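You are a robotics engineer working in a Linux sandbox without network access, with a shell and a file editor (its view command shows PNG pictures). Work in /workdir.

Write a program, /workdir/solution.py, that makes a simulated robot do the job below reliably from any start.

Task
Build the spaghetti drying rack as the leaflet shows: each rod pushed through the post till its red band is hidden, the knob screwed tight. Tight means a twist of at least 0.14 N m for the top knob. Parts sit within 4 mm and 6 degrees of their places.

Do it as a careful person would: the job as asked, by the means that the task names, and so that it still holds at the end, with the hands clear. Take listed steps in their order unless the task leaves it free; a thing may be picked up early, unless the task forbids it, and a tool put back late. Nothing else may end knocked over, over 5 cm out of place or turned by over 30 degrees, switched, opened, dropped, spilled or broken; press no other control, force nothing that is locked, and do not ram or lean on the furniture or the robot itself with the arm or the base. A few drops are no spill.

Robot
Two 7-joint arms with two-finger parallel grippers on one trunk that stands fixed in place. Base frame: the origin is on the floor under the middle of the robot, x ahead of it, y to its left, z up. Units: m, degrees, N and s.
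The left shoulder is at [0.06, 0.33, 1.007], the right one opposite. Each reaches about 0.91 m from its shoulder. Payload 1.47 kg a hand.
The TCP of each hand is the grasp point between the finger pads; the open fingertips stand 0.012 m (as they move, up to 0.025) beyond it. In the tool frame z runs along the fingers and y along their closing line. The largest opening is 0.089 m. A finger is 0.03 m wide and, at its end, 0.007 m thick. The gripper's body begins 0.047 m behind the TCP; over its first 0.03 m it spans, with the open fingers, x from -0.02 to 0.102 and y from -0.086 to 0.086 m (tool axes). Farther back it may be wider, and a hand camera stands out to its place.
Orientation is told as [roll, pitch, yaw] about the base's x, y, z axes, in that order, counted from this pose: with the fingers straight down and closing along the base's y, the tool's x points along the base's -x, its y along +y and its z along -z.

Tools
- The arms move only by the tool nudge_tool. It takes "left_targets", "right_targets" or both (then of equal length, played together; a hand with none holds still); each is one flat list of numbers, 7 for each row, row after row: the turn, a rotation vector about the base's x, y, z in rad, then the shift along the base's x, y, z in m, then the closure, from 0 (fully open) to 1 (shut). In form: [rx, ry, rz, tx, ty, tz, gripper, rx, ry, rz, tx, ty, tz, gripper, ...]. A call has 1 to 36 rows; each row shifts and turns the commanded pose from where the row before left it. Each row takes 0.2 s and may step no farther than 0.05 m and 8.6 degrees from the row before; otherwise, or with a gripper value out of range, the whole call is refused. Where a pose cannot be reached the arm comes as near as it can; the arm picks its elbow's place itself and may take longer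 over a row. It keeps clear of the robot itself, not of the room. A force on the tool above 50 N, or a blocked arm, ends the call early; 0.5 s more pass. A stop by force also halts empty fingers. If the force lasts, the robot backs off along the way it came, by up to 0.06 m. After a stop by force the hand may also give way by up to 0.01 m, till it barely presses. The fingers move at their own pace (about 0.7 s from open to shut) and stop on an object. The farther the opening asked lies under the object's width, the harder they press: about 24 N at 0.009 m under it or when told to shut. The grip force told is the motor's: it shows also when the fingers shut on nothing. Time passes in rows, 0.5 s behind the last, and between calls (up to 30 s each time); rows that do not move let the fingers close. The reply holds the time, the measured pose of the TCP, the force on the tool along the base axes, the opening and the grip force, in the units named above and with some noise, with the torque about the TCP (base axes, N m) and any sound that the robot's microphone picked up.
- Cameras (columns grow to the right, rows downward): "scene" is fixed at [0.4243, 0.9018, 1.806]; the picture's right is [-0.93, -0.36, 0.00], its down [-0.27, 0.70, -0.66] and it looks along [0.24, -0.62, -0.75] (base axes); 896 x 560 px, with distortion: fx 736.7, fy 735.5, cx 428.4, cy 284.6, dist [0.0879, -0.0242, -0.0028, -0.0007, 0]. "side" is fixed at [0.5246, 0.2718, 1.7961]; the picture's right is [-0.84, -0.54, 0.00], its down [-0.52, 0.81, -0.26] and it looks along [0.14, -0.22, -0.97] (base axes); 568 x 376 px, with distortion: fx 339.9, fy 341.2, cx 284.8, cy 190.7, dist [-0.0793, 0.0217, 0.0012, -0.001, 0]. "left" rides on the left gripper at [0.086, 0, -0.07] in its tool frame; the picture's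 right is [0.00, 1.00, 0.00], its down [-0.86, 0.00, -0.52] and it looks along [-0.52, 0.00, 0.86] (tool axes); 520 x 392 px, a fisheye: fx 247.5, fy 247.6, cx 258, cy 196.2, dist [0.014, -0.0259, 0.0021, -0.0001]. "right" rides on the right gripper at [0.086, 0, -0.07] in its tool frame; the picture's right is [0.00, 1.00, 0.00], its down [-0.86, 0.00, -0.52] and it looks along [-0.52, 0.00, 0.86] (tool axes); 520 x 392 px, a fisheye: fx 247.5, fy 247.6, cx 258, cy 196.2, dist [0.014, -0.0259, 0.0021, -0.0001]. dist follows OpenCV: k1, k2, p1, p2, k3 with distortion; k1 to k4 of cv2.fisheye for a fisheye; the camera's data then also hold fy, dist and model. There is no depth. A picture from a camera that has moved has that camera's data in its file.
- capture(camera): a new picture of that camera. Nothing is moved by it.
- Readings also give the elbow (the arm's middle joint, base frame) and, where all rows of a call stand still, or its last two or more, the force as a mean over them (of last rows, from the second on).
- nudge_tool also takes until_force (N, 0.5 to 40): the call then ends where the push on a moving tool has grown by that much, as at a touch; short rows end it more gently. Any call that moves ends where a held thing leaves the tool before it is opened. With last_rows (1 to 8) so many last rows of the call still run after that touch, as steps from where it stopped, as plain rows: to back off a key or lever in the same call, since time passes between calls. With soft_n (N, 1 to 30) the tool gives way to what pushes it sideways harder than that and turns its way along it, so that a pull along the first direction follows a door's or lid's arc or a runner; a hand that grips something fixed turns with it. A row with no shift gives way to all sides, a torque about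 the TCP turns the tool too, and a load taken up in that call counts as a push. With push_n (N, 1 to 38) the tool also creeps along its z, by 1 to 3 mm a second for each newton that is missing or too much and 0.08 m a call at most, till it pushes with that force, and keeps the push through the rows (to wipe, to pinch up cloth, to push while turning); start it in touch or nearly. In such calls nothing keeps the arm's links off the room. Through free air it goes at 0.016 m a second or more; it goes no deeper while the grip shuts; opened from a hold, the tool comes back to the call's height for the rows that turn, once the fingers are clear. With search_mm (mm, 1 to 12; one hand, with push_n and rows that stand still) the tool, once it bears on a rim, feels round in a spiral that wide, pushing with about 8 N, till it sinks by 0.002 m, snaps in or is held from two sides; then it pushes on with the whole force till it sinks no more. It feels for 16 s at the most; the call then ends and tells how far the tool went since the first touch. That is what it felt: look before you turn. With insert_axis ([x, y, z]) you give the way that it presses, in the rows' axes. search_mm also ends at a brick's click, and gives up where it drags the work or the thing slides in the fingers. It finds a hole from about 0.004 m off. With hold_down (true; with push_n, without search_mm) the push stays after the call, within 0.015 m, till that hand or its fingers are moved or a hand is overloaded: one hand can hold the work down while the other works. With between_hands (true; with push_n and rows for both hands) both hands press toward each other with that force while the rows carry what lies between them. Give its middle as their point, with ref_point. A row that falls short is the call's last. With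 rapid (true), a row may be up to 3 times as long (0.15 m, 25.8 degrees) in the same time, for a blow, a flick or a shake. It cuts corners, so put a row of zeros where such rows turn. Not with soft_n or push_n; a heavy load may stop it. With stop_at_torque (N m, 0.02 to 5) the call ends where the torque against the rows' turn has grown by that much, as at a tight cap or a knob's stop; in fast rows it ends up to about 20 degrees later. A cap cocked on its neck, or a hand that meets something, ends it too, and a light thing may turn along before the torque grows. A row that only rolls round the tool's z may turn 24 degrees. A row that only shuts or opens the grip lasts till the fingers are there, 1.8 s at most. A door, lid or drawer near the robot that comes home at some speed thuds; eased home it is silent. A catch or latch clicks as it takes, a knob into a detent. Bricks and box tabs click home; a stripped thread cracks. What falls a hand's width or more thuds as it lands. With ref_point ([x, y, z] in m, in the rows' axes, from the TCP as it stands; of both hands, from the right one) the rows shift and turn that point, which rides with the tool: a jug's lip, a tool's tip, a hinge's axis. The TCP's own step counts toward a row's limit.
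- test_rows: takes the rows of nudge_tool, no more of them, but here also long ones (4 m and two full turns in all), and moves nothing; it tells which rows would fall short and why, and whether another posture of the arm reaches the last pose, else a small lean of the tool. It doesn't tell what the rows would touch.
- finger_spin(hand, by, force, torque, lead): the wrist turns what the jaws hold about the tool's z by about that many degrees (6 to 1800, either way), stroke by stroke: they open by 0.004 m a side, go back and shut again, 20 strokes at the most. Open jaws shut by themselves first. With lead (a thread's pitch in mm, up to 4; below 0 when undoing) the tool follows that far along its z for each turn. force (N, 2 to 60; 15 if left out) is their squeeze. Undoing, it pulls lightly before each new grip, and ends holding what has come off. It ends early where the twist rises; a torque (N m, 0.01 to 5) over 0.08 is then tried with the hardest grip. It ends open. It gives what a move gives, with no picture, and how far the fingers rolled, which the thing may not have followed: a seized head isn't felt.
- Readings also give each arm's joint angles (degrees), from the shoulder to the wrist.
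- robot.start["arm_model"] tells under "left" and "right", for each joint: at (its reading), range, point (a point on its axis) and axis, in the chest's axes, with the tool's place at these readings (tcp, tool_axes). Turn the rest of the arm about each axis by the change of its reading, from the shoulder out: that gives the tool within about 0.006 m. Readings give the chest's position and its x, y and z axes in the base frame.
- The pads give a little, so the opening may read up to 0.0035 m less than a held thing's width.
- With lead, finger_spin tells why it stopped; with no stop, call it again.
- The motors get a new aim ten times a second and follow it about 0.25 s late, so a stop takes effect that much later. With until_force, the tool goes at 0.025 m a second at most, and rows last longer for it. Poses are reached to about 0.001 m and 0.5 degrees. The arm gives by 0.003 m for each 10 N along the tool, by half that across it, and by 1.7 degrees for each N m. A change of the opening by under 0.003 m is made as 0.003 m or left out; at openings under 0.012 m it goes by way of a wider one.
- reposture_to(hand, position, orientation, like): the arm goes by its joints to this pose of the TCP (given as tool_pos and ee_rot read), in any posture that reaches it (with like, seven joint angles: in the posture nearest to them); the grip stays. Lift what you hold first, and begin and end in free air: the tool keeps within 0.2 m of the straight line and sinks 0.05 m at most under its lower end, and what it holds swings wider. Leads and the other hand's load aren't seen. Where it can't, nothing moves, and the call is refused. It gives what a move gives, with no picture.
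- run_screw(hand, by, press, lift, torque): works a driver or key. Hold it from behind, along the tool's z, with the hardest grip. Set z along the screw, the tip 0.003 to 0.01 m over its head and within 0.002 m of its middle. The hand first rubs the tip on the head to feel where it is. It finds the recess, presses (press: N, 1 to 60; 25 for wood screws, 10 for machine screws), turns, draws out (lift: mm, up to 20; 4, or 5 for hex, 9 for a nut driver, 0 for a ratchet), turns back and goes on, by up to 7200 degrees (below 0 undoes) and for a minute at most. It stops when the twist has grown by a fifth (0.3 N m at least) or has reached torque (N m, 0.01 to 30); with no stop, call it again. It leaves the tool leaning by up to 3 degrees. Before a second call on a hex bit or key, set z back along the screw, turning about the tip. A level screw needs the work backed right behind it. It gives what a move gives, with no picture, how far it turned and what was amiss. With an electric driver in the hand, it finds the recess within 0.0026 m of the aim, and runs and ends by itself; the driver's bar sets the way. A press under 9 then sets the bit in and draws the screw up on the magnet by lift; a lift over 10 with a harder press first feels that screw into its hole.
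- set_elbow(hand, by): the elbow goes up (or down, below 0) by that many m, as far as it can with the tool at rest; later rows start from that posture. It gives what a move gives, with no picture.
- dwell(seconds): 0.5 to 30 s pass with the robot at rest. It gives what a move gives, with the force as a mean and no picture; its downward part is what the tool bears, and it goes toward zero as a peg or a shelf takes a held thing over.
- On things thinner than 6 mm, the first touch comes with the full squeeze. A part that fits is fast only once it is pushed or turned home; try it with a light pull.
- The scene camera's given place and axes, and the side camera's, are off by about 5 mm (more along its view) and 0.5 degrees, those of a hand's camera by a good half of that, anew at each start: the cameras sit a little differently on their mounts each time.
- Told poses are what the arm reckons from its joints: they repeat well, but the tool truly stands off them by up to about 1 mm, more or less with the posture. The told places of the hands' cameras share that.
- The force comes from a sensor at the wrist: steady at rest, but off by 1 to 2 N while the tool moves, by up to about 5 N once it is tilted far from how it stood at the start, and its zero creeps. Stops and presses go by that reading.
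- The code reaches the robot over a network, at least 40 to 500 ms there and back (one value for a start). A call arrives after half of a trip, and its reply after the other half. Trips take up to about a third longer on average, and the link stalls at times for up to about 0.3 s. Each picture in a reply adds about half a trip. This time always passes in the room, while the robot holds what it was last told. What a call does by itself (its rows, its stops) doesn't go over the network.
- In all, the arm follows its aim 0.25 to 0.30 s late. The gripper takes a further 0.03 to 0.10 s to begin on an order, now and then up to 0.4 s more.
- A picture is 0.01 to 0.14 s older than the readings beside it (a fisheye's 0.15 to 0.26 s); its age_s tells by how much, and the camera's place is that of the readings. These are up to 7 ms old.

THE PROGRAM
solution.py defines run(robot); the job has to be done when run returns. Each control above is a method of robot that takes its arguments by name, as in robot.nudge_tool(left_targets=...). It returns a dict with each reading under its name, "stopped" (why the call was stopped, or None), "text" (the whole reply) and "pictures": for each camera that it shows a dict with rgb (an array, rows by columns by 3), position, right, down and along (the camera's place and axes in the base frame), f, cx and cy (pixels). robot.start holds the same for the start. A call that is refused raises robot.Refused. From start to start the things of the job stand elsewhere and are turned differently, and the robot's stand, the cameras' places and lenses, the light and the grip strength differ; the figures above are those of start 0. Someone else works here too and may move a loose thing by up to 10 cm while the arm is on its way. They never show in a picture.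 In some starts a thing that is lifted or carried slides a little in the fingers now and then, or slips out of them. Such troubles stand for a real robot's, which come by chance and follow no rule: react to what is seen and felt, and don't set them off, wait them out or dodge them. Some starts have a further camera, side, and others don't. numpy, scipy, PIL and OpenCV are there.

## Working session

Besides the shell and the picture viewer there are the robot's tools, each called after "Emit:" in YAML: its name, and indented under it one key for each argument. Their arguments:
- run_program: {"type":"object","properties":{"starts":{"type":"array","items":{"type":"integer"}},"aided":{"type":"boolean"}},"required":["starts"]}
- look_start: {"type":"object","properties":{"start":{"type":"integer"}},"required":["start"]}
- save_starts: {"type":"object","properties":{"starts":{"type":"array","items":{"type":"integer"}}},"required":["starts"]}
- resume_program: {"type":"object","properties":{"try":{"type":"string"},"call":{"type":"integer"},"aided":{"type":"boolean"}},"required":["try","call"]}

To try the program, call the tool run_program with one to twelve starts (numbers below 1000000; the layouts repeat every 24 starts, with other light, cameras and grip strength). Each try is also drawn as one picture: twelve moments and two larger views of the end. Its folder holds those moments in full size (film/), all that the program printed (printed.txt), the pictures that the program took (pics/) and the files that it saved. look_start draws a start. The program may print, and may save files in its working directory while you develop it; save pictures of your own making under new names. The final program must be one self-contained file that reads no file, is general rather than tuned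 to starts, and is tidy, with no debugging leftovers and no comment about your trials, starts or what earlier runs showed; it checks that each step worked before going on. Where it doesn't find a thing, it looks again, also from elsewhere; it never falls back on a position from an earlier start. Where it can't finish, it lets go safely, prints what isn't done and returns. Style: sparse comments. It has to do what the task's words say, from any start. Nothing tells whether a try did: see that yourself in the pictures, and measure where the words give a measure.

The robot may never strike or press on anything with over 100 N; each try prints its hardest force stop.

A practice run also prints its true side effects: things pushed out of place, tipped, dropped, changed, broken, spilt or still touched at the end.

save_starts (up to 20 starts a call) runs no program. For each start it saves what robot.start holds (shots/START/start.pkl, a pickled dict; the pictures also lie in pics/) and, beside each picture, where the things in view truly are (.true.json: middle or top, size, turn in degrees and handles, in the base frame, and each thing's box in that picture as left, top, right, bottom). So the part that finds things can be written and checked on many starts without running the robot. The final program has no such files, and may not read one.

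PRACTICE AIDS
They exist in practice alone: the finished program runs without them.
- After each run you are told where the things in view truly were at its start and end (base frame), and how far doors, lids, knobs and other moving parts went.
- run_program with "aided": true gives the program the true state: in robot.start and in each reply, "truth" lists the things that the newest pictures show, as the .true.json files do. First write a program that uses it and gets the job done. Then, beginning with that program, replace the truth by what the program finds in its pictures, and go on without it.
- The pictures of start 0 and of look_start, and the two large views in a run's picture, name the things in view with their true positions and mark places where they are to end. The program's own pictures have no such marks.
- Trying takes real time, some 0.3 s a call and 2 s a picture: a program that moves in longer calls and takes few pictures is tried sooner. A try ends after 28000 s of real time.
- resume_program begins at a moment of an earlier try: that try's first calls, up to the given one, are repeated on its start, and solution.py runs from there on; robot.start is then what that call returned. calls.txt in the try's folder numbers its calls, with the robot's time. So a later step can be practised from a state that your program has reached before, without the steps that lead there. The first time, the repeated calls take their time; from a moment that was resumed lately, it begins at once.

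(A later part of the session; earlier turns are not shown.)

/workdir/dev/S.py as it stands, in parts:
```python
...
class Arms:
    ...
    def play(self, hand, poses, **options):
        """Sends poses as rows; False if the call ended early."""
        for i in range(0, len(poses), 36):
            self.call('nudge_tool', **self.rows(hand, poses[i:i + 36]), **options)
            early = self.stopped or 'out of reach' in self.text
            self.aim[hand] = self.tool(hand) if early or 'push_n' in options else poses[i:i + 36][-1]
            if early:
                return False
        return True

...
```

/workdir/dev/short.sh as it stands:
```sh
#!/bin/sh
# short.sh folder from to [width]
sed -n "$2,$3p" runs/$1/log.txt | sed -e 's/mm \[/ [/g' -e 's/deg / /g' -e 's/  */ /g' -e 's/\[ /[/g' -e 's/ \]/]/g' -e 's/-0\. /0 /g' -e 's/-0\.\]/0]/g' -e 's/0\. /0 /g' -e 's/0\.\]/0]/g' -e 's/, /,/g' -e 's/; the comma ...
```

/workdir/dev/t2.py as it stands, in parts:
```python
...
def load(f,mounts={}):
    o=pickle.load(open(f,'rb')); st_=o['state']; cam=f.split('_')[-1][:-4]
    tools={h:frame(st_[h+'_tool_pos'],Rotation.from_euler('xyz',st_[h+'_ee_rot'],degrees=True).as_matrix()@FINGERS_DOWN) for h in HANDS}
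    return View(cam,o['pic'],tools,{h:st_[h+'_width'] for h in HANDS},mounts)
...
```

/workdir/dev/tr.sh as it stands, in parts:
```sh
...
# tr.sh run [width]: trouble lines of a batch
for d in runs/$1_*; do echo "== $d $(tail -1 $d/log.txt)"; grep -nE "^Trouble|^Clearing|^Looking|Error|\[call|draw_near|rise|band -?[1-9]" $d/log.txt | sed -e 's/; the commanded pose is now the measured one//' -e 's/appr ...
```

Emit:
run_program:
  starts: [72,79,80,89,90,92,73,85,87,77,82,91]
  aided: true

```text
start 72: the program ran to its end; ended at 2367 s after 1493 calls; force stops 0; side effects: none; picture: runs/024_start72/film.png
truly, at the start (base frame, m): lower foot middle [0.714, 0.094, 0.754], turned -84.0 degrees; upper foot middle [0.732, 0.325, 0.762], turned 0.0 degrees; rack post middle [0.701, 0.421, 0.766], turned -90.0 degrees; drying rod middle [0.671, -0.12, 0.766], turned 13.0 degrees; drying rod middle [0.677, -0.148, 0.766], turned 13.0 degrees; drying rod middle [0.684, -0.176, 0.766], turned 13.0 degrees; drying rod middle [0.69, -0.205, 0.766], turned 13.0 degrees; drying rod middle [0.697, -0.234, 0.766], turned 13.0 degrees; drying rod middle [0.703, -0.261, 0.766], turned 13.0 degrees; drying rod middle [0.71, -0.289, 0.766], turned 13.0 degrees; drying rod middle [0.716, -0.319, 0.766], turned 13.0 degrees; drying rod middle [0.723, -0.346, 0.766], turned 13.0 degrees; top knob middle [0.542, 0.214, 0.758], turned 117.0 degrees
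truly, at the end (base frame, m): lower foot middle [0.556, 0.162, 0.754], turned -159.0 degrees; upper foot middle [0.556, 0.162, 0.754], turned 112.0 degrees; rack post middle [0.556, 0.162, 0.903], turned 20.0 degrees; drying rod middle [0.555, 0.164, 0.866], turned -62.0 degrees; drying rod middle [0.554, 0.163, 0.887], turned -42.0 degrees; drying rod middle [0.556, 0.162, 0.908], turned -21.0 degrees; drying rod middle [0.556, 0.162, 0.929], turned -2.0 degrees; drying rod middle [0.558, 0.163, 0.95], turned 19.0 degrees; drying rod middle [0.557, 0.163, 0.971], turned 39.0 degrees; drying rod middle [0.557, 0.164, 0.992], turned 61.0 degrees; drying rod middle [0.556, 0.164, 1.013], turned 80.0 degrees; drying rod middle [0.72, -0.344, 0.766], turned 12.0 degrees; top knob middle [0.545, -0.055, 0.758], turned 90.0 degrees; rod board middle [0.695, -0.232, 0.753], turned -78.0 degrees; post board middle [0.705, 0.372, 0.751], turned -90.0 degrees
Not done: rod 9 and what follows it.

start 79: the program ran to its end; ended at 2097 s after 1338 calls; force stops 3, the hardest at 56 N; side effects: none; picture: runs/024_start79/film.png
truly, at the start (base frame, m): lower foot middle [0.708, 0.097, 0.754], turned -71.0 degrees; upper foot middle [0.732, 0.325, 0.762], turned 0.0 degrees; rack post middle [0.701, 0.421, 0.766], turned -90.0 degrees; drying rod middle [0.669, -0.147, 0.766], turned 18.0 degrees; drying rod middle [0.678, -0.174, 0.766], turned 18.0 degrees; drying rod middle [0.687, -0.202, 0.766], turned 18.0 degrees; drying rod middle [0.696, -0.23, 0.766], turned 18.0 degrees; drying rod middle [0.705, -0.259, 0.766], turned 18.0 degrees; drying rod middle [0.713, -0.285, 0.766], turned 18.0 degrees; drying rod middle [0.722, -0.313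, 0.766], turned 18.0 degrees; drying rod middle [0.731, -0.342, 0.766], turned 18.0 degrees; drying rod middle [0.739, -0.368, 0.766], turned 18.0 degrees; top knob middle [0.544, 0.208, 0.758], turned 51.0 degrees; tumbler middle [0.416, -0.764, 0.674], turned 180.0 degrees
truly, at the end (base frame, m): lower foot middle [0.589, 0.059, 0.754], turned 169.0 degrees; upper foot middle [0.589, 0.059, 0.754], turned 79.0 degrees; rack post middle [0.589, 0.059, 0.903], turned -10.0 degrees; drying rod middle [0.589, 0.058, 0.866], turned -88.0 degrees; drying rod middle [0.589, 0.057, 0.887], turned -69.0 degrees; drying rod middle [0.589, 0.059, 0.908], turned -49.0 degrees; drying rod middle [0.593, 0.057, 0.929], turned -29.0 degrees; drying rod middle [0.593, 0.058, 0.95], turned -9.0 degrees; drying rod middle [0.596, 0.06, 0.971], turned 11.0 degrees; drying rod middle [0.597, 0.064, 0.992], turned 31.0 degrees; drying rod middle [0.595, 0.066, 1.013], turned 51.0 degrees; drying rod middle [0.59, 0.062, 1.034], turned 70.0 degrees; top knob middle [0.589, 0.059, 1.072], turned 61.0 degrees; rod board middle [0.683, -0.265, 0.753], turned -83.0 degrees; post board middle [0.7, 0.37, 0.751], turned -90.0 degrees
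The rack is built and the knob is tight.

start 80: the program ran to its end; ended at 1459 s after 1465 calls; force stops 0; side effects: none; picture: runs/024_start80/film.png
truly, at the start (base frame, m): lower foot middle [0.766, 0.075, 0.754], turned -89.0 degrees; upper foot middle [0.782, 0.275, 0.762], turned 0.0 degrees; rack post middle [0.751, 0.371, 0.766], turned -90.0 degrees; drying rod middle [0.748, -0.166, 0.766], turned -13.0 degrees; drying rod middle [0.742, -0.194, 0.766], turned -13.0 degrees; drying rod middle [0.735, -0.223, 0.766], turned -13.0 degrees; drying rod middle [0.728, -0.251, 0.766], turned -13.0 degrees; drying rod middle [0.721, -0.28, 0.766], turned -13.0 degrees; drying rod middle [0.715, -0.307, 0.766], turned -13.0 degrees; drying rod middle [0.708, -0.335, 0.766], turned -13.0 degrees; drying rod middle [0.701, -0.365, 0.766], turned -13.0 degrees; drying rod middle [0.695, -0.392, 0.766], turned -13.0 degrees; top knob middle [0.607, 0.165, 0.758], turned -42.0 degrees
truly, at the end (base frame, m): lower foot middle [0.621, 0.098, 0.754], turned 179.0 degrees; upper foot middle [0.621, 0.098, 0.754], turned 89.0 degrees; rack post middle [0.621, 0.097, 0.903], turned -2.0 degrees; drying rod middle [0.621, 0.097, 0.866], turned -82.0 degrees; drying rod middle [0.621, 0.097, 0.887], turned -62.0 degrees; drying rod middle [0.621, 0.098, 0.908], turned -42.0 degrees; drying rod middle [0.622, 0.097, 0.929], turned -22.0 degrees; drying rod middle [0.621, 0.097, 0.95], turned 0.0 degrees; drying rod middle [0.62, 0.097, 0.971], turned 20.0 degrees; drying rod middle [0.621, 0.098, 0.992], turned 40.0 degrees; drying rod middle [0.621, 0.097, 1.013], turned 59.0 degrees; drying rod middle [0.621, 0.097, 1.034],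 turned 79.0 degrees; top knob middle [0.591, -0.103, 0.758], turned -123.0 degrees; rod board middle [0.72, -0.283, 0.753], turned -103.0 degrees; post board middle [0.751, 0.322, 0.751], turned -91.0 degrees
Not done: the knob and what follows it.

start 89: the program ran to its end; ended at 2350 s after 1828 calls; force stops 0; side effects: none; picture: runs/024_start89/film.png
truly, at the start (base frame, m): lower foot middle [0.715, 0.098, 0.754], turned -79.0 degrees; upper foot middle [0.717, 0.326, 0.762], turned -5.0 degrees; rack post middle [0.694, 0.425, 0.766], turned -95.0 degrees; drying rod middle [0.738, -0.114, 0.766], turned -5.0 degrees; drying rod middle [0.736, -0.143, 0.766], turned -5.0 degrees; drying rod middle [0.733, -0.172, 0.766], turned -5.0 degrees; drying rod middle [0.731, -0.201, 0.766], turned -5.0 degrees; drying rod middle [0.728, -0.231, 0.766], turned -5.0 degrees; drying rod middle [0.726, -0.259, 0.766], turned -5.0 degrees; drying rod middle [0.723, -0.288, 0.766], turned -5.0 degrees; drying rod middle [0.72, -0.318, 0.766], turned -5.0 degrees; drying rod middle [0.718, -0.346, 0.766], turned -5.0 degrees; top knob middle [0.522, 0.231, 0.758], turned 113.0 degrees; tumbler middle [0.416, -0.764, 0.674], turned 180.0 degrees
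truly, at the end (base frame, m): lower foot middle [0.559, 0.158, 0.754], turned 178.0 degrees; upper foot middle [0.559, 0.158, 0.754], turned 88.0 degrees; rack post middle [0.559, 0.158, 0.903], turned -2.0 degrees; drying rod middle [0.559, 0.158, 0.866], turned -83.0 degrees; drying rod middle [0.559, 0.158, 0.887], turned -62.0 degrees; drying rod middle [0.559, 0.158, 0.908], turned -42.0 degrees; drying rod middle [0.559, 0.158, 0.929], turned -22.0 degrees; drying rod middle [0.558, 0.158, 0.95], turned -3.0 degrees; drying rod middle [0.559, 0.158, 0.971], turned 18.0 degrees; drying rod middle [0.559, 0.158, 0.992], turned 39.0 degrees; drying rod middle [0.558, 0.156, 1.013], turned 59.0 degrees; drying rod middle [0.56, 0.159, 1.034], turned 76.0 degrees; top knob middle [0.544, -0.031, 0.758], turned 63.0 degrees; post board middle [0.689, 0.374, 0.751], turned -95.0 degrees; rod board middle [0.727, -0.23, 0.753], turned -95.0 degrees
truly, parts that move: brown carton back bottom flap turns from 90 (shut) to 0 (open) degrees: 0 at the start, 0 to 0 on the way, 0 at the end
Not done: the knob and what follows it.

start 90: the program ran to its end; ended at 1559 s after 846 calls; force stops 0; side effects: none; picture: runs/024_start90/film.png
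truly, at the start (base frame, m): lower foot middle [0.719, 0.084, 0.754], turned -106.0 degrees; upper foot middle [0.732, 0.325, 0.762], turned 0.0 degrees; rack post middle [0.701, 0.421, 0.766], turned -90.0 degrees; drying rod middle [0.7, -0.123, 0.766], turned 3.0 degrees; drying rod middle [0.702, -0.152, 0.766], turned 3.0 degrees; drying rod middle [0.704, -0.181, 0.766], turned 3.0 degrees; drying rod middle [0.705, -0.21, 0.766], turned 3.0 degrees; drying rod middle [0.707, -0.24, 0.766], turned 3.0 degrees; drying rod middle [0.709, -0.268, 0.766], turned 3.0 degrees; drying rod middle [0.711, -0.297, 0.766], turned 3.0 degrees; drying rod middle [0.712, -0.327, 0.766], turned 3.0 degrees; drying rod middle [0.714, -0.355, 0.766], turned 3.0 degrees; top knob middle [0.821, 0.224, 0.757], turned 150.0 degrees; rod board middle [0.707, -0.24, 0.753], turned -87.0 degrees
truly, at the end (base frame, m): lower foot middle [0.719, 0.084, 0.754], turned -106.0 degrees; upper foot middle [0.732, 0.325, 0.762], turned 0.0 degrees; rack post middle [0.701, 0.421, 0.766], turned -90.0 degrees; drying rod middle [0.7, -0.123, 0.766], turned 3.0 degrees; drying rod middle [0.702, -0.152, 0.766], turned 3.0 degrees; drying rod middle [0.704, -0.181, 0.766], turned 3.0 degrees; drying rod middle [0.705, -0.21, 0.766], turned 3.0 degrees; drying rod middle [0.707, -0.24, 0.766], turned 3.0 degrees; drying rod middle [0.709, -0.268, 0.766], turned 3.0 degrees; drying rod middle [0.711, -0.297, 0.766], turned 3.0 degrees; drying rod middle [0.712, -0.327, 0.766], turned 3.0 degrees; drying rod middle [0.714, -0.355, 0.766], turned 3.0 degrees; top knob middle [0.792, 0.233, 0.757], turned -100.0 degrees; post board middle [0.7, 0.37, 0.751], turned -90.0 degrees; rod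 board middle [0.707, -0.24, 0.753], turned -87.0 degrees
Not done: the lower foot and what follows it.

start 92: the program ran to its end; ended at 1455 s after 1416 calls; force stops 0; side effects: none; picture: runs/024_start92/film.png
truly, at the start (base frame, m): lower foot middle [0.739, 0.092, 0.754], turned -88.0 degrees; upper foot middle [0.732, 0.325, 0.762], turned 0.0 degrees; rack post middle [0.701, 0.421, 0.766], turned -90.0 degrees; drying rod middle [0.669, -0.135, 0.766], turned 10.0 degrees; drying rod middle [0.674, -0.164, 0.766], turned 10.0 degrees; drying rod middle [0.679, -0.192, 0.766], turned 10.0 degrees; drying rod middle [0.684, -0.221, 0.766], turned 10.0 degrees; drying rod middle [0.69, -0.251, 0.766], turned 10.0 degrees; drying rod middle [0.694, -0.278, 0.766], turned 10.0 degrees; drying rod middle [0.7, -0.306, 0.766], turned 10.0 degrees; drying rod middle [0.705, -0.336, 0.766], turned 10.0 degrees; drying rod middle [0.71, -0.363, 0.766], turned 10.0 degrees; top knob middle [0.546, 0.208, 0.758], turned 14.0 degrees; tumbler middle [0.416, -0.764, 0.674], turned 180.0 degrees
truly, at the end (base frame, m): lower foot middle [0.739, 0.092, 0.754], turned -88.0 degrees; upper foot middle [0.732, 0.325, 0.762], turned 0.0 degrees; rack post middle [0.701, 0.421, 0.766], turned -90.0 degrees; drying rod middle [0.669, -0.135, 0.766], turned 10.0 degrees; drying rod middle [0.674, -0.164, 0.766], turned 10.0 degrees; drying rod middle [0.679, -0.192, 0.766], turned 10.0 degrees; drying rod middle [0.684, -0.221, 0.766], turned 10.0 degrees; drying rod middle [0.69, -0.251, 0.766], turned 10.0 degrees; drying rod middle [0.694, -0.278, 0.766], turned 10.0 degrees; drying rod middle [0.7, -0.306, 0.766], turned 10.0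 degrees; drying rod middle [0.705, -0.336, 0.766], turned 10.0 degrees; drying rod middle [0.71, -0.363, 0.766], turned 10.0 degrees; top knob middle [0.639, -0.03, 0.756], turned 115.0 degrees; rod board middle [0.689, -0.25, 0.753], turned -80.0 degrees; post board middle [0.7, 0.37, 0.751], turned -90.0 degrees
Not done: the lower foot and what follows it.

start 73: the program ran to its end; ended at 2143 s after 1482 calls; force stops 0; side effects: none; picture: runs/024_start73/film.png
truly, at the start (base frame, m): lower foot middle [0.726, 0.092, 0.754], turned -91.0 degrees; upper foot middle [0.761, 0.287, 0.762], turned -11.0 degrees; rack post middle [0.701, 0.421, 0.766], turned -90.0 degrees; drying rod middle [0.72, -0.084, 0.766], turned -3.0 degrees; drying rod middle [0.719, -0.113, 0.766], turned -3.0 degrees; drying rod middle [0.717, -0.142, 0.766], turned -3.0 degrees; drying rod middle [0.716, -0.171, 0.766], turned -3.0 degrees; drying rod middle [0.715, -0.201, 0.766], turned -3.0 degrees; drying rod middle [0.713, -0.229, 0.766], turned -3.0 degrees; drying rod middle [0.712, -0.258, 0.766], turned -3.0 degrees; drying rod middle [0.711, -0.288, 0.766], turned -3.0 degrees; drying rod middle [0.709, -0.316, 0.766], turned -3.0 degrees; top knob middle [0.551, 0.281, 0.766], turned 70.0 degrees; tumbler middle [0.416, -0.764, 0.674], turned 180.0 degrees; post board middle [0.7, 0.37, 0.751], turned -90.0 degrees
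truly, at the end (base frame, m): lower foot middle [0.558, 0.114, 0.754], turned 1.0 degrees; upper foot middle [0.557, 0.114, 0.754], turned 92.0 degrees; rack post middle [0.558, 0.114, 0.903], turned 3.0 degrees; drying rod middle [0.558, 0.116, 1.034], turned 83.0 degrees; drying rod middle [0.557, 0.116, 0.866], turned -76.0 degrees; drying rod middle [0.558, 0.114, 0.887], turned -57.0 degrees; drying rod middle [0.558, 0.114, 0.908], turned -37.0 degrees; drying rod middle [0.557, 0.115, 0.929], turned -16.0 degrees; drying rod middle [0.557, 0.114, 0.95], turned 4.0 degrees; drying rod middle [0.558, 0.114, 0.971], turned 23.0 degrees; drying rod middle [0.557, 0.114, 0.992], turned 42.0 degrees; drying rod middle [0.558, 0.115, 1.013], turned 63.0 degrees; top knob middle [0.558, 0.114, 1.072], turned 71.0 degrees; post board middle [0.7, 0.37, 0.751], turned -90.0 degrees; rod board middle [0.71, -0.272, 0.753], turned -93.0 degrees
Not done: the knob and what follows it.

start 85: the program ran to its end; ended at 976 s after 616 calls; force stops 0; side effects: none; picture: runs/024_start85/film.png
truly, at the start (base frame, m): lower foot middle [0.732, 0.181, 0.754], turned -94.0 degrees; upper foot middle [0.788, 0.399, 0.762], turned 16.0 degrees; rack post middle [0.701, 0.521, 0.766], turned -90.0 degrees; drying rod middle [0.718, -0.002, 0.766], turned 3.0 degrees; drying rod middle [0.719, -0.031, 0.766], turned 3.0 degrees; drying rod middle [0.721, -0.06, 0.766], turned 3.0 degrees; drying rod middle [0.722, -0.089, 0.766], turned 3.0 degrees; drying rod middle [0.724, -0.119, 0.766], turned 3.0 degrees; drying rod middle [0.725, -0.146, 0.766], turned 3.0 degrees; drying rod middle [0.727, -0.175, 0.766], turned 3.0 degrees; drying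 rod middle [0.728, -0.206, 0.766], turned 3.0 degrees; drying rod middle [0.73, -0.233, 0.766], turned 3.0 degrees; top knob middle [0.54, 0.41, 0.766], turned -80.0 degrees; tumbler middle [0.416, -0.664, 0.674], turned 180.0 degrees
truly, at the end (base frame, m): lower foot middle [0.578, 0.232, 0.754], turned -2.0 degrees; upper foot middle [0.578, 0.232, 0.754], turned 88.0 degrees; rack post middle [0.578, 0.232, 0.903], turned -1.0 degrees; drying rod middle [0.578, 0.231, 0.866], turned -80.0 degrees; drying rod middle [0.578, 0.232, 0.887], turned -60.0 degrees; drying rod middle [0.579, 0.231, 0.908], turned -40.0 degrees; drying rod middle [0.578, 0.231, 0.929], turned -20.0 degrees; drying rod middle [0.578, 0.232, 0.95], turned 0.0 degrees; drying rod middle [0.579, 0.232, 0.971], turned 19.0 degrees; drying rod middle [0.578, 0.232, 0.992], turned 38.0 degrees; drying rod middle [0.578, 0.231, 1.013], turned 59.0 degrees; drying rod middle [0.578, 0.231, 1.034], turned 78.0 degrees; top knob middle [0.578, 0.232, 1.072], turned -161.0 degrees; post board middle [0.7, 0.47, 0.751], turned -90.0 degrees; rod board middle [0.724, -0.122, 0.753], turned -86.0 degrees
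The rack is built and the knob is tight.

start 87: the program ran to its end; ended at 1375 s after 1080 calls; force stops 0; side effects: drier base on the floor; drier post on the floor; drier foot on the floor; drier rod on the floor; drier rod on the floor; drier rod on the floor; picture: runs/024_start87/film.png
truly, at the start (base frame, m): lower foot middle [0.729, 0.141, 0.754], turned -94.0 degrees; upper foot middle [0.776, 0.336, 0.762], turned -176.0 degrees; rack post middle [0.691, 0.463, 0.766], turned -91.0 degrees; drying rod middle [0.731, -0.04, 0.766], turned 3.0 degrees; drying rod middle [0.732, -0.069, 0.766], turned 3.0 degrees; drying rod middle [0.734, -0.098, 0.766], turned 3.0 degrees; drying rod middle [0.735, -0.127, 0.766], turned 3.0 degrees; drying rod middle [0.737, -0.157, 0.766], turned 3.0 degrees; drying rod middle [0.738, -0.185, 0.766], turned 3.0 degrees; drying rod middle [0.74, -0.214, 0.766], turned 3.0 degrees; drying rod middle [0.741, -0.244, 0.766], turned 3.0 degrees; drying rod middle [0.743, -0.272, 0.766], turned 3.0 degrees; top knob middle [0.554, 0.322, 0.766], turned 46.0 degrees; tumbler middle [0.416, -0.714, 0.674], turned 180.0 degrees; bread roll middle [0.586, -0.699, 0.658]; bread plate middle [0.586, -0.699, 0.638], turned 180.0 degrees
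truly, at the end (base frame, m): lower foot middle [0.174, -0.151, 0.065], turned 7.0 degrees; upper foot middle [0.174, -0.152, 0.066], turned -88.0 degrees; rack post middle [-0.303, 0.46, 0.043], turned -66.0 degrees; drying rod middle [0.696, 0.016, 0.746], turned 21.0 degrees; drying rod middle [0.364, 0.422, 0.006], turned 176.0 degrees; drying rod middle [0.363, 0.213, 0.006], turned -132.0 degrees; drying rod middle [0.277, 0.745, 0.006], turned -134.0 degrees; drying rod middle [-0.328, 0.455, 0.049], turned -71.0 degrees; drying rod middle [-0.333, 0.417, 0.049], turned -65.0 degrees; drying rod middle [-0.314, 0.341, 0.084], turned -62.0 degrees; drying rod middle [-0.367, 0.402, 0.078], turned -56.0 degrees; drying rod middle [0.739, -0.274, 0.766], turned 3.0 degrees; top knob middle [0.545, 0.57, 0.758], turned 46.0 degrees; post board middle [0.69, 0.412, 0.751], turned -91.0 degrees; rod board middle [0.736, -0.158, 0.753], turned -87.0 degrees
Not done: rod 8 and what follows it.

start 77: the program ran to its end; ended at 1256 s after 743 calls; force stops 0; side effects: none; picture: runs/024_start77/film.png
truly, at the start (base frame, m): lower foot middle [0.737, -0.006, 0.754], turned -111.0 degrees; upper foot middle [0.73, 0.224, 0.762], turned -1.0 degrees; rack post middle [0.701, 0.321, 0.766], turned -91.0 degrees; drying rod middle [0.733, -0.22, 0.766], turned -13.0 degrees; drying rod middle [0.727, -0.248, 0.766], turned -13.0 degrees; drying rod middle [0.72, -0.276, 0.766], turned -13.0 degrees; drying rod middle [0.714, -0.305, 0.766], turned -13.0 degrees; drying rod middle [0.707, -0.334, 0.766], turned -13.0 degrees; drying rod middle [0.701, -0.361, 0.766], turned -13.0 degrees; drying rod middle [0.695, -0.39, 0.766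], turned -13.0 degrees; drying rod middle [0.688, -0.419, 0.766], turned -13.0 degrees; drying rod middle [0.682, -0.446, 0.766], turned -13.0 degrees; top knob middle [0.564, 0.27, 0.766], turned 159.0 degrees; rod board middle [0.707, -0.334, 0.753], turned -103.0 degrees; post board middle [0.7, 0.27, 0.751], turned -91.0 degrees
truly, at the end (base frame, m): lower foot middle [0.586, 0.05, 0.754], turned 4.0 degrees; upper foot middle [0.586, 0.05, 0.754], turned 94.0 degrees; rack post middle [0.586, 0.05, 0.903], turned 5.0 degrees; drying rod middle [0.586, 0.049, 0.866], turned -74.0 degrees; drying rod middle [0.587, 0.049, 0.887], turned -54.0 degrees; drying rod middle [0.586, 0.05, 0.908], turned -34.0 degrees; drying rod middle [0.586, 0.05, 0.929], turned -14.0 degrees; drying rod middle [0.586, 0.05, 0.95], turned 6.0 degrees; drying rod middle [0.586, 0.05, 0.971], turned 25.0 degrees; drying rod middle [0.585, 0.049, 0.992], turned 44.0 degrees; drying rod middle [0.586, 0.049, 1.013], turned 64.0 degrees; drying rod middle [0.585, 0.032, 1.033], turned 85.0 degrees; top knob middle [0.586, 0.05, 1.072], turned 161.0 degrees; post board middle [0.7, 0.273, 0.751], turned -92.0 degrees; rod board middle [0.72, -0.315, 0.753], turned -96.0 degrees
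The rack is built and the knob is tight.

start 82: the program ran to its end; ended at 1537 s after 881 calls; force stops 0; side effects: none; picture: runs/024_start82/film.png
truly, at the start (base frame, m): lower foot middle [0.732, 0.002, 0.754], turned -90.0 degrees; upper foot middle [0.732, 0.225, 0.762], turned 0.0 degrees; rack post middle [0.701, 0.321, 0.766], turned -90.0 degrees; drying rod middle [0.638, -0.217, 0.766], turned 11.0 degrees; drying rod middle [0.644, -0.245, 0.766], turned 11.0 degrees; drying rod middle [0.649, -0.274, 0.766], turned 11.0 degrees; drying rod middle [0.655, -0.302, 0.766], turned 11.0 degrees; drying rod middle [0.661, -0.332, 0.766], turned 11.0 degrees; drying rod middle [0.667, -0.359, 0.766], turned 11.0 degrees; drying rod middle [0.672, -0.387, 0.766], turned 11.0 degrees; drying rod middle [0.678, -0.417, 0.766], turned 11.0 degrees; drying rod middle [0.684, -0.444, 0.766], turned 11.0 degrees; top knob middle [0.567, 0.27, 0.766], turned -83.0 degrees; rod board middle [0.661, -0.331, 0.753], turned -79.0 degrees; post board middle [0.7, 0.27, 0.751], turned -90.0 degrees
truly, at the end (base frame, m): lower foot middle [0.572, 0.039, 0.754], turned -176.0 degrees; upper foot middle [0.572, 0.039, 0.754], turned 94.0 degrees; rack post middle [0.572, 0.039, 0.903], turned 5.0 degrees; drying rod middle [0.572, 0.04, 0.866], turned -76.0 degrees; drying rod middle [0.572, 0.039, 0.887], turned -55.0 degrees; drying rod middle [0.572, 0.039, 0.908], turned -36.0 degrees; drying rod middle [0.572, 0.039, 0.929], turned -16.0 degrees; drying rod middle [0.573, 0.039, 0.95], turned 4.0 degrees; drying rod middle [0.572, 0.039, 0.971], turned 24.0 degrees; drying rod middle [0.572, 0.039, 0.992], turned 44.0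 degrees; drying rod middle [0.572, 0.04, 1.013], turned 64.0 degrees; drying rod middle [0.572, 0.04, 1.034], turned 84.0 degrees; top knob middle [0.572, 0.039, 1.072], turned -80.0 degrees; rod board middle [0.656, -0.327, 0.753], turned -79.0 degrees; post board middle [0.7, 0.27, 0.751], turned -90.0 degrees
The rack is built and the knob is tight.

start 91: the program ran to its end; ended at 1322 s after 860 calls; force stops 0; side effects: none; picture: runs/024_start91/film.png
truly, at the start (base frame, m): lower foot middle [0.767, 0.123, 0.754], turned -97.0 degrees; upper foot middle [0.782, 0.325, 0.762], turned 0.0 degrees; rack post middle [0.751, 0.421, 0.766], turned -90.0 degrees; drying rod middle [0.696, -0.097, 0.766], turned 3.0 degrees; drying rod middle [0.698, -0.126, 0.766], turned 3.0 degrees; drying rod middle [0.699, -0.155, 0.766], turned 3.0 degrees; drying rod middle [0.7, -0.184, 0.766], turned 3.0 degrees; drying rod middle [0.702, -0.215, 0.766], turned 3.0 degrees; drying rod middle [0.703, -0.242, 0.766], turned 3.0 degrees; drying rod middle [0.704, -0.271, 0.766], turned 3.0 degrees; drying rod middle [0.706, -0.302, 0.766], turned 3.0 degrees; drying rod middle [0.707, -0.329, 0.766], turned 3.0 degrees; top knob middle [0.605, 0.348, 0.766], turned 157.0 degrees; tumbler middle [0.466, -0.764, 0.674], turned 180.0 degrees; bread roll middle [0.636, -0.749, 0.658]; bread plate middle [0.636, -0.749, 0.638], turned 180.0 degrees
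truly, at the end (base frame, m): lower foot middle [0.613, 0.117, 0.754], turned -3.0 degrees; upper foot middle [0.613, 0.117, 0.754], turned 87.0 degrees; rack post middle [0.613, 0.117, 0.903], turned -4.0 degrees; drying rod middle [0.613, 0.115, 0.866], turned -82.0 degrees; drying rod middle [0.613, 0.115, 0.887], turned -62.0 degrees; drying rod middle [0.613, 0.116, 0.908], turned -42.0 degrees; drying rod middle [0.612, 0.117, 0.929], turned -22.0 degrees; drying rod middle [0.612, 0.117, 0.95], turned -2.0 degrees; drying rod middle [0.613, 0.117, 0.971], turned 18.0 degrees; drying rod middle [0.612, 0.116, 0.992], turned 38.0 degrees; drying rod middle [0.612, 0.116, 1.013], turned 58.0 degrees; drying rod middle [0.612, 0.114, 1.034], turned 77.0 degrees; top knob middle [0.613, 0.117, 1.072], turned 157.0 degrees; rod board middle [0.695, -0.24, 0.753], turned -90.0 degrees; post board middle [0.75, 0.37, 0.751], turned -90.0 degrees
The rack is built and the knob is tight.
```

```bash
cd /workdir; for s in 92 90; do echo == $s; grep -vE "^  v[0-9]+ survey|^  repose" runs/024_start$s/log.txt | sed -e 's/  */ /g' -e 's/; the commanded pose is now the measured one//' | cut -c1-150 | head -34; done
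```

```text
== 92
STEP finding the parts 0.0 call 0
 knob_at 0.80 mid [0.547 0.208 0.759] axis [ 0. -0.02 -1. ]
 knob_at 0.54 mid [ 0.694 -0.263 0.761] axis [-0.3 0.95 -0.02]
 knob_at 0.50 mid [ 0.683 -0.203 0.763] axis [ 0.17 -0.97 -0.18]
STEP the lower foot 51.4 call 22
 site [0.578 0.132 0.7391] room 0.14390698
 knob_at 0.83 mid [0.546 0.208 0.76 ] axis [-0.03 0.01 -1. ]
 v12 refit knob 0.88 [-0.6 0.2 1.9]mm [-0. -0. 0.]deg err [0, -1, 0]
 v13 refit knob 0.88 [ 0. -0.1 -0.2]mm [ 0. -0. 0.]deg err [0, -1, 0]
 feel left 30 went 29.7 False F[ 0. -0.4 0.4]
 v14 hold knob 0.78 moved [-1.1 -0. -0.2]mm [ 0. 0.5 -0. ]deg err [-2, 0, 0] w0.0337
 v15 hold knob 0.98 moved [0.6 0.3 0.8]mm [ 0. 0.3 -0. ]deg err [2, -1, -1] w0.0337
 feel left 14 went 9.9 True F[ 0.5 -0.3 -0.1]
 knob_at 0.90 mid [ 0.636 -0.034 0.757] axis [ 1. 0.01 -0.05]
 v18 refit knob 0.88 [-0.1 -0.1 -0.4]mm [-0.4 0.4 -0. ]deg err [-1, 1, 0]
 v19 refit knob 0.82 [ 0.4 -0.9 -0. ]mm [-1.4 -0.5 0. ]deg err [-1, 1, -1]
 feel right 30 went 30.2 False F[ 0.4 -0.4 -0.2]
 v20 hold knob 0.87 moved [-0.5 -1. 1. ]mm [-0. -0.1 0.3]deg err [-1, 1, -2] w0.0337
 v21 hold knob 0.85 moved [-0.2 -0.2 -0.1]mm [-0. -0.3 0.2]deg err [-2, 1, -1] w0.0337
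 feel right 14 went 9.3 True F[ 0.4 -0.2 0.3]
 knob_at 0.88 mid [ 0.639 -0.034 0.757] axis [ 1. 0.02 -0.09]
 v24 refit knob 0.91 [ 0.2 -1.2 0.2]mm [-3. -0.6 -0. ]deg err [-1, 1, 0]
 v25 refit knob 0.86 [ 0. -0.1 -0.1]mm [-0.7 0.1 -0. ]deg err [-1, 1, 0]
 feel right 30 went 31.4 False F[ 0.5 -0.4 0. ]
 v26 hold knob 0.87 moved [-1.5 -0.9 1.1]mm [-0. 0.4 0.1]deg err [-2, 1, -2] w0.0337
 v27 hold knob 0.87 moved [-0.1 -0.2 0.1]mm [-0. -0.2 0.1]deg err [-2, 1, -2] w0.0337
 feel right 14 went 9.0 True F[ 0. -0.4 0.5]
 knob_at 0.89 mid [ 0.638 -0.035 0.756] axis [ 1. -0. -0.05]
 v30 refit knob 0.90 [-0.1 0.1 -0.2]mm [-1.4 -0.2 0. ]deg err [0, 0, 0]
 v31 refit knob 0.85 [-0.1 -0.5 -0.1]mm [-0.9 0. -0. ]deg err [0, 0, 0]
 feel right 30 went 30.0 False F[ 0.4 -0.3 -0.1]
 v32 hold knob 0.83 moved [-1.2 -1.2 1.2]mm [ 0. -0.2 0.3]deg err [-1, 1, -2] w0.0337
 v33 hold knob 0.82 moved [-0.6 -0.2 0.3]mm [-0. -0.7 0.1]deg err [-2, 1, -2] w0.0337
 feel right 14 went 9.5 True F[ 0.4 -0.3 0.3]
== 90
STEP finding the parts 0.0 call 0
 knob_at 0.88 mid [0.821 0.225 0.757] axis [-0.52 -0.86 -0.01]
 knob_at 0.51 mid [ 0.71 -0.253 0.765] axis [ 0.06 -1. -0.01]
 knob_at 0.47 mid [ 0.703 -0.167 0.763] axis [-0.1 -0.99 -0.13]
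STEP the lower foot 60.0 call 19
 site [0.56 0.132 0.7391] room 0.14386047
 knob_at 0.94 mid [0.821 0.225 0.757] axis [-0.5 -0.86 -0.02]
 v12 refit knob 0.94 [ 0.4 1.1 -0.5]mm [ 1.9 -0.8 -0. ]deg err [0, 2, 1]
 v13 refit knob 0.94 [-0. 0.1 0.1]mm [ 0.9 0.1 -0. ]deg err [0, 1, 1]
 feel left 30 went 30.7 False F[ 0. -0.2 0.4]
 v14 hold knob 0.94 moved [-1.7 -1.2 2.9]mm [-1.8 -2.6 2.1]deg err [-1, 2, -2] w0.0372
 v15 hold knob 0.85 moved [1.6 0.1 0.5]mm [ 0.2 0.6 -0.2]deg err [-1, 1, -2] w0.0372
 feel left 14 went 10.5 True F[ 0.2 -0.1 1.1]
 knob_at 0.93 mid [0.813 0.245 0.757] axis [ 0.86 -0.51 -0.01]
 v18 refit knob 0.93 [-0. 0.9 0.2]mm [0.1 0.3 0. ]deg err [0, 1, 0]
 v19 refit knob 0.87 [-0.2 0.9 0.3]mm [ 1. -0.2 -0. ]deg err [0, 1, 1]
 feel left 30 went 30.2 False F[-0.2 -0.2 0.4]
 v20 hold knob 0.78 moved [-4.2 -0.7 -1. ]mm [-0.1 -1.5 0.2]deg err [-1, 1, 0] w0.0336
 v21 hold knob 0.87 moved [-1.1 -0.2 1.4]mm [ 0.1 0.9 -0.1]deg err [-1, 1, -1] w0.0336
 feel left 14 went 9.9 True F[ 0. -0.5 1.3]
 knob_at 0.91 mid [0.807 0.237 0.757] axis [ 1. 0.01 -0. ]
 v24 refit knob 0.95 [-0.1 1. 0.2]mm [ 0.4 -0.2 -0. ]deg err [0, 1, 1]
 v25 refit knob 0.95 [ 0. 0.4 -0.1]mm [ 0.9 0.4 -0. ]deg err [0, 1, 1]
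 feel left 30 went 29.8 False F[-0.1 -0.3 0.4]
 v26 hold knob 0.92 moved [-1.2 -0.9 1.1]mm [-0. -0.1 0.1]deg err [-1, 1, -1] w0.0336
 v27 hold knob 0.90 moved [-0. -0.4 0.3]mm [-0. 0.6 0.1]deg err [-1, 1, -1] w0.0336
 feel left 14 went 9.2 True F[ 0.1 -0.4 1.2]
 knob_at 0.47 mid [0.808 0.221 0.762] axis [ 0.35 0.04 -0.94]
Trouble with the lower foot: the knob is not where it was.
 knob_at 0.83 mid [0.806 0.221 0.756] axis [ 1. 0.04 -0.07]
 knob_at 0.64 mid [ 0.707 -0.194 0.76 ] axis [-0.06 -1. -0.02]
 knob_at 0.66 mid [ 0.711 -0.252 0.758] axis [-0.07 -1. -0.04]
STEP the lower foot 226.9 call 90
 knob_at 0.87 mid [0.806 0.221 0.755] axis [1. 0.02 0.01]
```

```bash
cd /workdir; for s in 72 79 80 89 73 87 77; do echo "== $s"; grep -nE "^Trouble|^Clearing|^Looking|Error|\[call|draw_near|bring|centre [0-9]|band -?[1-9]" runs/024_start$s/log.txt | sed -e 's/; the commanded pose is now the measured one//' -e 's/approached as far as the arm can//' -e 's/(1 is at the shoulder)//' -e 's/nudge_tool //' -e 's/Trouble with/T/' -e 's/  */ /g' | grep -v finger_spin | awk -F: '{k=$2 $3; if(c[k]++<2) print}' | cut -c1-130 | head -11; done
```

```text
== 72
12:T the lower foot: the knob is not where it was.
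47: [call 123 t278.1] ['right hand out of reach, : row 21 (row 21: joint 3, 5 at its end ; short by 0.02 m and 4.0 degrees)'] [-14
48:T the lower foot: the right hand did not arrive (out of reach).
87:T rod 1: the rack is not where it was.
100:T rod 1: the rack is not where it was.
134:T rod 2: the rack is not where it was.
208:T rod 4: the rack does not turn.
241:T rod 4: the rack does not turn.
367:T rod 7: the rack is not where it was.
441:T rod 9: the rack does not turn.
474:T rod 9: the rack does not turn.
== 79
25:T the lower foot: no free way for the left hand.
40: draw_near lower foot [0.71 0.103 0.741]
41:T the lower foot: the lower foot lay out of reach.
287:T centring the rods up to rod 9: the rack is not where it was.
298:T centring the rods up to rod 9: the rack is not where it was.
338:T the knob: the knob does not stand upright.
344:T the knob: no free way for the left hand.
378: [call 782 t1471.4] stopped in row 7 (right hand): the force on the tool passed its limit at 54 N (the readings are from after
379:T tightening the knob: the right hand did not arrive (stopped in row 7 (right hand): the force on the tool passed its limit at
380: [call 783 t1476.0] ['stops so far: 1, the hardest at 54 N']
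381: [call 784 t1477.1] ['stops so far: 1, the hardest at 54 N']
== 80
39:T the lower foot: no free way for the right hand.
274:T centring the rods up to rod 9: the rack is not where it was.
285:T centring the rods up to rod 9: the rack is not where it was.
291:T the knob: no free way for the right hand.
298:T the knob: no free way for the right hand.
== 89
23: [call 66 t154.7] ['right hand out of reach, : row 1 (row 1: joint 3 at its end ; short by 0.005 m and 0.0 degrees)'] [-138, -7
39: [call 110 t224.6] ['right hand out of reach, : row 1 (row 1: joint 6 at its end ; short by 0.005 m and 1.0 degrees)'] [22, 78,
46:T the lower foot: the knob does not stand upright.
264:T rod 9: the rack is not where it was.
298:T centring the rods up to rod 9: the rack is not where it was.
307:T centring the rods up to rod 9: the rack is not where it was.
347:T the knob: the knob does not stand upright.
387:T the knob: the knob does not stand upright.
== 73
18:T the lower foot: no free way for the left hand.
32: bring upper foot [ 0.711 -0.276 0.753] 177
33: draw_near upper foot [ 0.711 -0.276 0.753]
34:T the upper foot: the upper foot lay out of reach.
41: bring upper foot [ 0.712 -0.276 0.753] 177
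42: draw_near upper foot [ 0.712 -0.276 0.753]
43:T the upper foot: the upper foot lay out of reach.
80: [call 183 t456.8] stopped in row 9 (right hand): the held thing left the tool 
81:T rod 1: the right hand did not arrive (stopped in row 9 (right hand): the held thing left the tool).
94:T rod 1: the fingers met something above the rod.
260: bring rod [ 0.72 -0.087 0.768] -3
== 87
17:T the lower foot: no free way for the left hand.
35: [call 81 t201.9] stopped in row 6 (left hand): the held thing left the tool 
36:T the upper foot: the left hand did not arrive (stopped in row 6 (left hand): the held thing left the tool).
43: bring upper foot [ 0.746 -0.26 0.751] 3
44: draw_near upper foot [ 0.746 -0.26 0.751]
45:T the upper foot: the upper foot lay out of reach.
121:T rod 3: the rod is not where it was.
134: [call 278 t561.7] stopped in row 6 (right hand): the held thing left the tool 
135:T rod 3: the right hand did not arrive (stopped in row 6 (right hand): the held thing left the tool).
149: [call 316 t638.6] stopped in row 6 (right hand): the held thing left the tool 
150:T rod 3: the right hand did not arrive (stopped in row 6 (right hand): the held thing left the tool).
== 77
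238:T rod 9: the rack is not where it was.
250:T centring the rods up to rod 9: the rack is not where it was.
261:T centring the rods up to rod 9: the rack is not where it was.
```

```bash
cd /workdir; sh dev/short.sh 024_start77 232 262 150; echo; grep -A12 "STEP centring" runs/024_start85/log.txt | grep -E "rods|offs|rack" | sed -e 's/  */ /g' | cut -c1-150 | head -9;  grep -h "offs" runs/024_start{82,91,73,79}/log.txt | sed -e 's/  */ /g' -e 's/, / /g'| cut -c1-150
```

```text
 feel right 16 went 16.1 False F[-0.6 1.6 -1.3]
 feel right 120 went 120.8 False F[-1.3 0.5 0.2]
 v125 hold rod 0.92 moved [0.1 -0.2 -0.3] [0.1 0.5 -0.1] err [-1,2,0] w0.0117
 v125 rack 0.96 [1.3 -0.2 0] [0 0 -0.1] err [-2,1,-1]; 0.83 [0.2 -0.3 0.3] [0.2 0 -0.6] err [-1,2,-2]; tilt 0.3
 feel right 17 went 8.0 True F[-1.2 2. -0.6]
 v127 rack 0.69 [-0.1 0.3 0] [0 0 0.1] err [-2,2,-1]; 0.37 [-0.3 -0.2 -0.5] [0.3 -0.1 0] err [-2,0,-2]; tilt 0.4
Trouble with rod 9: the rack is not where it was.
 repose right True [-165,7,167,75,-175,-70,171] [-127,45,153,116,-32,65,19]
 v130 rack 0.65 [-3.2 -1.2 0.2] [0 0 -0.2] err [2,2,-1]; 0.42 [-1. -0.5 -0.2] [0.3 0 1.2] err [-2,4,-1]; tilt 0.8
 knob_at 0.67 mid [0.569 0.271 0.767] axis [0.09 -0.06 -0.99]
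 v130 survey [('fee',0.65,[2,2,-1]),('pos',0.42,[-2,4,-1]),('kno',0.66,[5,1,1])] rods 0
STEP centring the rods up to rod 9 810.5 call 470
 v133 rack 0.90 [-0.4 0.7 0] [0 0 0.1] err [2,1,-1]; 0.91 [-0.3 0.8 0.7] [-1.1 -0.4 0.1] err [0,1,-1]; tilt 0.4
 v131 rods -0.6 -0.8 -0.2 0.2 -0.5 -0.6 0.3 0.5 16.1
 v133 rack 0.96 [-0.2 0 0] [0 0 -0.1] err [2,1,-1]; 0.53 [0.1 0.3 0.2] [0 0 -0.1] err [0,1,0]; tilt 0.4
 v132 rods -1.2 -1.6 -0.5 -0.4 -0.7 -1.3 -0.0 -0.6 13.5
 v133 rack 0.93 [1.9 -0.4 0] [0 0 -0.1] err [0,2,-1]; 0.31 [-0.1 0 0] [0 -0.1 0] err [0,1,0]; tilt 0.5
 offs [0 0 0 0 0 0 0 0 0] true [-1.2,-1.0,0.8,1.1,0.2,0.2,1.4,-0.4,15.4]
Trouble with centring the rods up to rod 9: the rack is not where it was.
 v140 rack 0.74 [-1.2 -0.1 0.2] [0 0 0.4] err [1,2,0]; 0.45 [-1.2 -0.1 -0.9] [1. 0.7 0.4] err [-1,3,-1]; tilt 0.7
 knob_at 0.63 mid [0.565 0.272 0.767] axis [-0.03 0.01 1.]
 v140 survey [('fee',0.74,[1,2,0]),('pos',0.45,[-1,3,-1]),('kno',0.63,[1,2,1])] rods 0
STEP centring the rods up to rod 9 854.6 call 493
 v143 rack 0.94 [-0.1 0.7 0] [0 0 -0.4] err [2,1,0]; 0.88 [-0.3 0.9 0.6] [-0.8 -0.3 -0.4] err [0,0,-1]; tilt 0.3
 v141 rods -0.1 -0.1 0.9 1.3 0.1 -0.3 0.7 1.0 13.7
 v143 rack 0.94 [-0.3 0.1 0] [0 0 0.2] err [2,1,0]; 0.47 [-0.1 0 0.3] [0 0 0.2] err [0,0,0]; tilt 0.3
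 v142 rods -0.2 -0.4 0.5 0.7 -0.3 -0.4 0.4 -0.3 13.6
 v143 rack 0.92 [1.8 -0.3 0] [0 0 -0.2] err [0,1,0]; 0.31 [-0.1 0 0.1] [0 -0.1 0] err [1,0,0]; tilt 0.3
 offs [0 0 0 0 0 0 0 0 0] true [-1.1,-0.9,0.8,1.0,-0.0,-0.2,1.1,-0.5,15.5]
Trouble with centring the rods up to rod 9: the rack is not where it was.
 v150 rack 0.74 [-1. -0.3 0.2] [0 0 0.2] err [1,2,0]; 0.47 [0.1 0.2 -0.8] [0.9 0.5 0] err [-1,2,-1]; tilt 0.9

STEP centring the rods up to rod 9 623.6 call 400
 v125 rack 0.82 [-0.3 -0.5 0. ]mm [-0. -0. 0.1]deg err [-1, 0, -1]; 0.71 [-0.1 -0. 0.4]mm [0.3 0. 0.1]deg err [-1, 0, -2]; tilt 0.2
 v123 rods -0.0 0.1 -1.1 -0.6 0.1 -0.4 -0.8 0.7 1.8
 v125 rack 0.61 [-0.5 -0.7 0. ]mm [-0. -0. 1.6]deg err [0, 1, -1]; 0.75 [0.2 0.4 0.6]mm [ 0.1 -0. 1.6]deg err [-1, 0, -1]; tilt 0.2
 v124 rods -0.3 -0.0 -1.5 -0.7 -0.4 -1.1 -1.0 0.0 -0.2
 v125 rack 0.92 [0.8 0.6 0. ]mm [-0. 0. -1.3]deg err [-1, 0, -1]; 0.39 [-0.2 0.1 -0. ]mm [-0.1 -0.1 -0. ]deg err [-1, 0, -1]; tilt 0.3
 offs [0. 0. 0. 0. 0. 0. 0. 0. 0.] true [-1.0, -0.0, -1.4, -0.2, 0.2, 0.3, 0.3, 1.1, 1.2]
Trouble with centring the rods up to rod 9: the rack is not where it was.
 v128 rack 0.88 [-0.2 0.3 -0.2]mm [0. 0. 0.1]deg err [-1, 0, -1]; 0.73 [-0.6 -0.5 -0.1]mm [-0.1 0.2 -1.2]deg err [-1, 0, -1]; tilt 0.1
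 offs [0. 0. 0. 0. 0. 0. 0. 0. 0.] true [-0.9 0.0 -0.0 -0.0 1.0 0.0 0.1 0.2 0.4]
 offs [-1.3 -0.7 -0.1 0.1 1.3 0.5 0.4 0.7 0.4] true [-1.0 0.0 0.0 0.0 1.0 0.1 0.1 0.1 0.1]
 offs [-1.3 -0.7 -0.1 0.1 1.3 0.5 0.4 0.7 0.4] true [-0.9 0.1 -0.0 -0.1 0.8 -0.3 -0.2 0.9 1.2]
 offs [-1.3 -0.7 -0.1 0.1 1.3 0.5 0.4 0.7 0.4] true [-0.7 0.2 -0.0 -0.2 0.7 -0.3 -0.1 1.2 1.7]
 offs [0. 0. 0. 0. 0. 0. 0. 0. 0.] true [-0.0 -0.0 0.7 0.4 1.1 -0.8 -1.2 -0.7 0.1]
 offs [0. 0. 0. 0. 0. 0. 0. 0. 0.] true [0.2 0.1 0.7 0.4 1.0 -0.8 -1.1 -0.4 0.6]
 offs [0. 0. 0. 0. 0. 0. 0. 0. 0.] true [-1.0 -1.4 -0.8 0.7 1.1 0.8 3.1 4.2 6.8]
 offs [0. 0. 0. 0. 0. 0. 0. 0. 0.] true [-0.5 -1.2 -0.8 0.5 1.0 0.9 3.7 5.3 8.4]
 offs [0. 0. 0. 0. 0. 0. 0. 0. 0.] true [1.2 -0.7 -0.7 0.8 0.8 -0.2 1.4 1.6 0.6]
 offs [0. 0. 0. 0. 0. 0. 0. 0. 0.] true [1.0 -0.8 -0.6 0.9 1.0 -0.0 1.4 1.4 0.2]
 offs [0. 0. 0. 0. 0. 0. 0. 0. 0.] true [2.0 -0.2 0.1 1.7 1.7 0.9 1.6 -0.3 -2.0]
 offs [0. 0. 0. 0. 0. 0. 0. 0. 0.] true [2.2 -0.0 0.0 1.4 1.3 0.4 1.3 -0.3 -1.5]
 offs [0. 0. 0. 0. 0. 0. 0. 0. 0.] true [-0.9 0.0 -1.4 3.2 1.0 1.0 2.3 0.6 0.2]
 offs [0. 0. 0. 0. 0. 0. 0. 0. 0.] true [-0.9 0.0 -1.4 3.1 0.8 0.7 1.9 0.3 0.1]
 offs [0. 0. 0. 0. 0. 0. 0. 0. 0.] true [1.0 1.9 0.0 4.5 4.1 7.1 9.4 9.2 3.1]
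 offs [0. 0. 0. 0. 0. 0. 0. 0. 0.] true [0.7 1.8 0.0 4.5 4.1 6.8 8.9 8.4 2.2]
```

```bash
cd /workdir; sh dev/short.sh 024_start77 218 231 130; cat > dev/pv.py <<'E'
import sys,pickle,cv2,numpy as np
ims=[]
for a in sys.argv[2:]:
    r,n=a.split(':'); o=pickle.load(open(f'/workdir/runs/{r}/v{int(n):03d}.pkl','rb')); im=o['pic']['rgb'][...,2::-1]
    w=int(sys.argv[1]); im=cv2.resize(np.ascontiguousarray(im),(w,w*392//520),interpolation=cv2.INTER_AREA); cv2.putText(im,a[-7:]+' '+o['camera'],(4,14),0,.45,(0,255,255)); ims.append(im)
cv2.imwrite('/workdir/dev/v/a.png',np.hstack(ims))
E
python3 dev/pv.py 400 024_start77:125 024_start77:126 024_start77:133
```

```text
 feel right 17 went 17.0 False F[-1.2 1.2 -0.5]
 v118 rack 0.80 [0.6 -0.4 0] [0 0 -0.3] err [-2,0,-1]; 0.69 [-0.6 -0.1 0.4] [-0.2 -0.1 -1.9] err [-1,1,-2]; tilt 0.5
 band 0
STEP rod 9 744.5 call 430
 v119 rack 0.99 [-0.3 0 0] [0 0 0.1] err [-1,0,-1]; 0.88 [-0.4 0.3 0] [0 0.1 0.8] err [-1,1,-2]; tilt 0.4
 spin -14 -> -11; hand 71
 v120 refit rod 0.97 [3.6 2.8 -0.3] [0 -0.4 0] err [1,1,1]
 v121 refit rod 0.96 [0.1 0.2 0.2] [0.1 0 0] err [1,1,2]
 feel right 30 went 28.4 False F[-0.1 -0.4 4.6]
 v122 hold rod 0.96 moved [0.1 -0.3 -0.1] [-0.1 0 0.1] err [1,1,1] w0.0117
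 v123 hold rod 0.96 moved [0.5 -0.3 1.2] [0.1 0 0] err [-1,1,1] w0.0117
 v123 rack 0.96 [0.7 -0.3 0] [0 0 -0.1] err [0,1,-1]; 0.67 [0.2 0 -0.1] [0.1 0.4 0.5] err [-1,1,-2]; tilt 0.3
 v124 hold rod 0.93 moved [0.2 0.1 0.2] [-0.1 0.1 0] err [-1,2,1] w0.0117
 v124 rack 0.96 [0 -0.2 0] [0 0 0] err [0,1,-1]; 0.66 [-0.2 0 0.1] [0.2 0 0.2] err [-1,1,-2]; tilt 0.2
```

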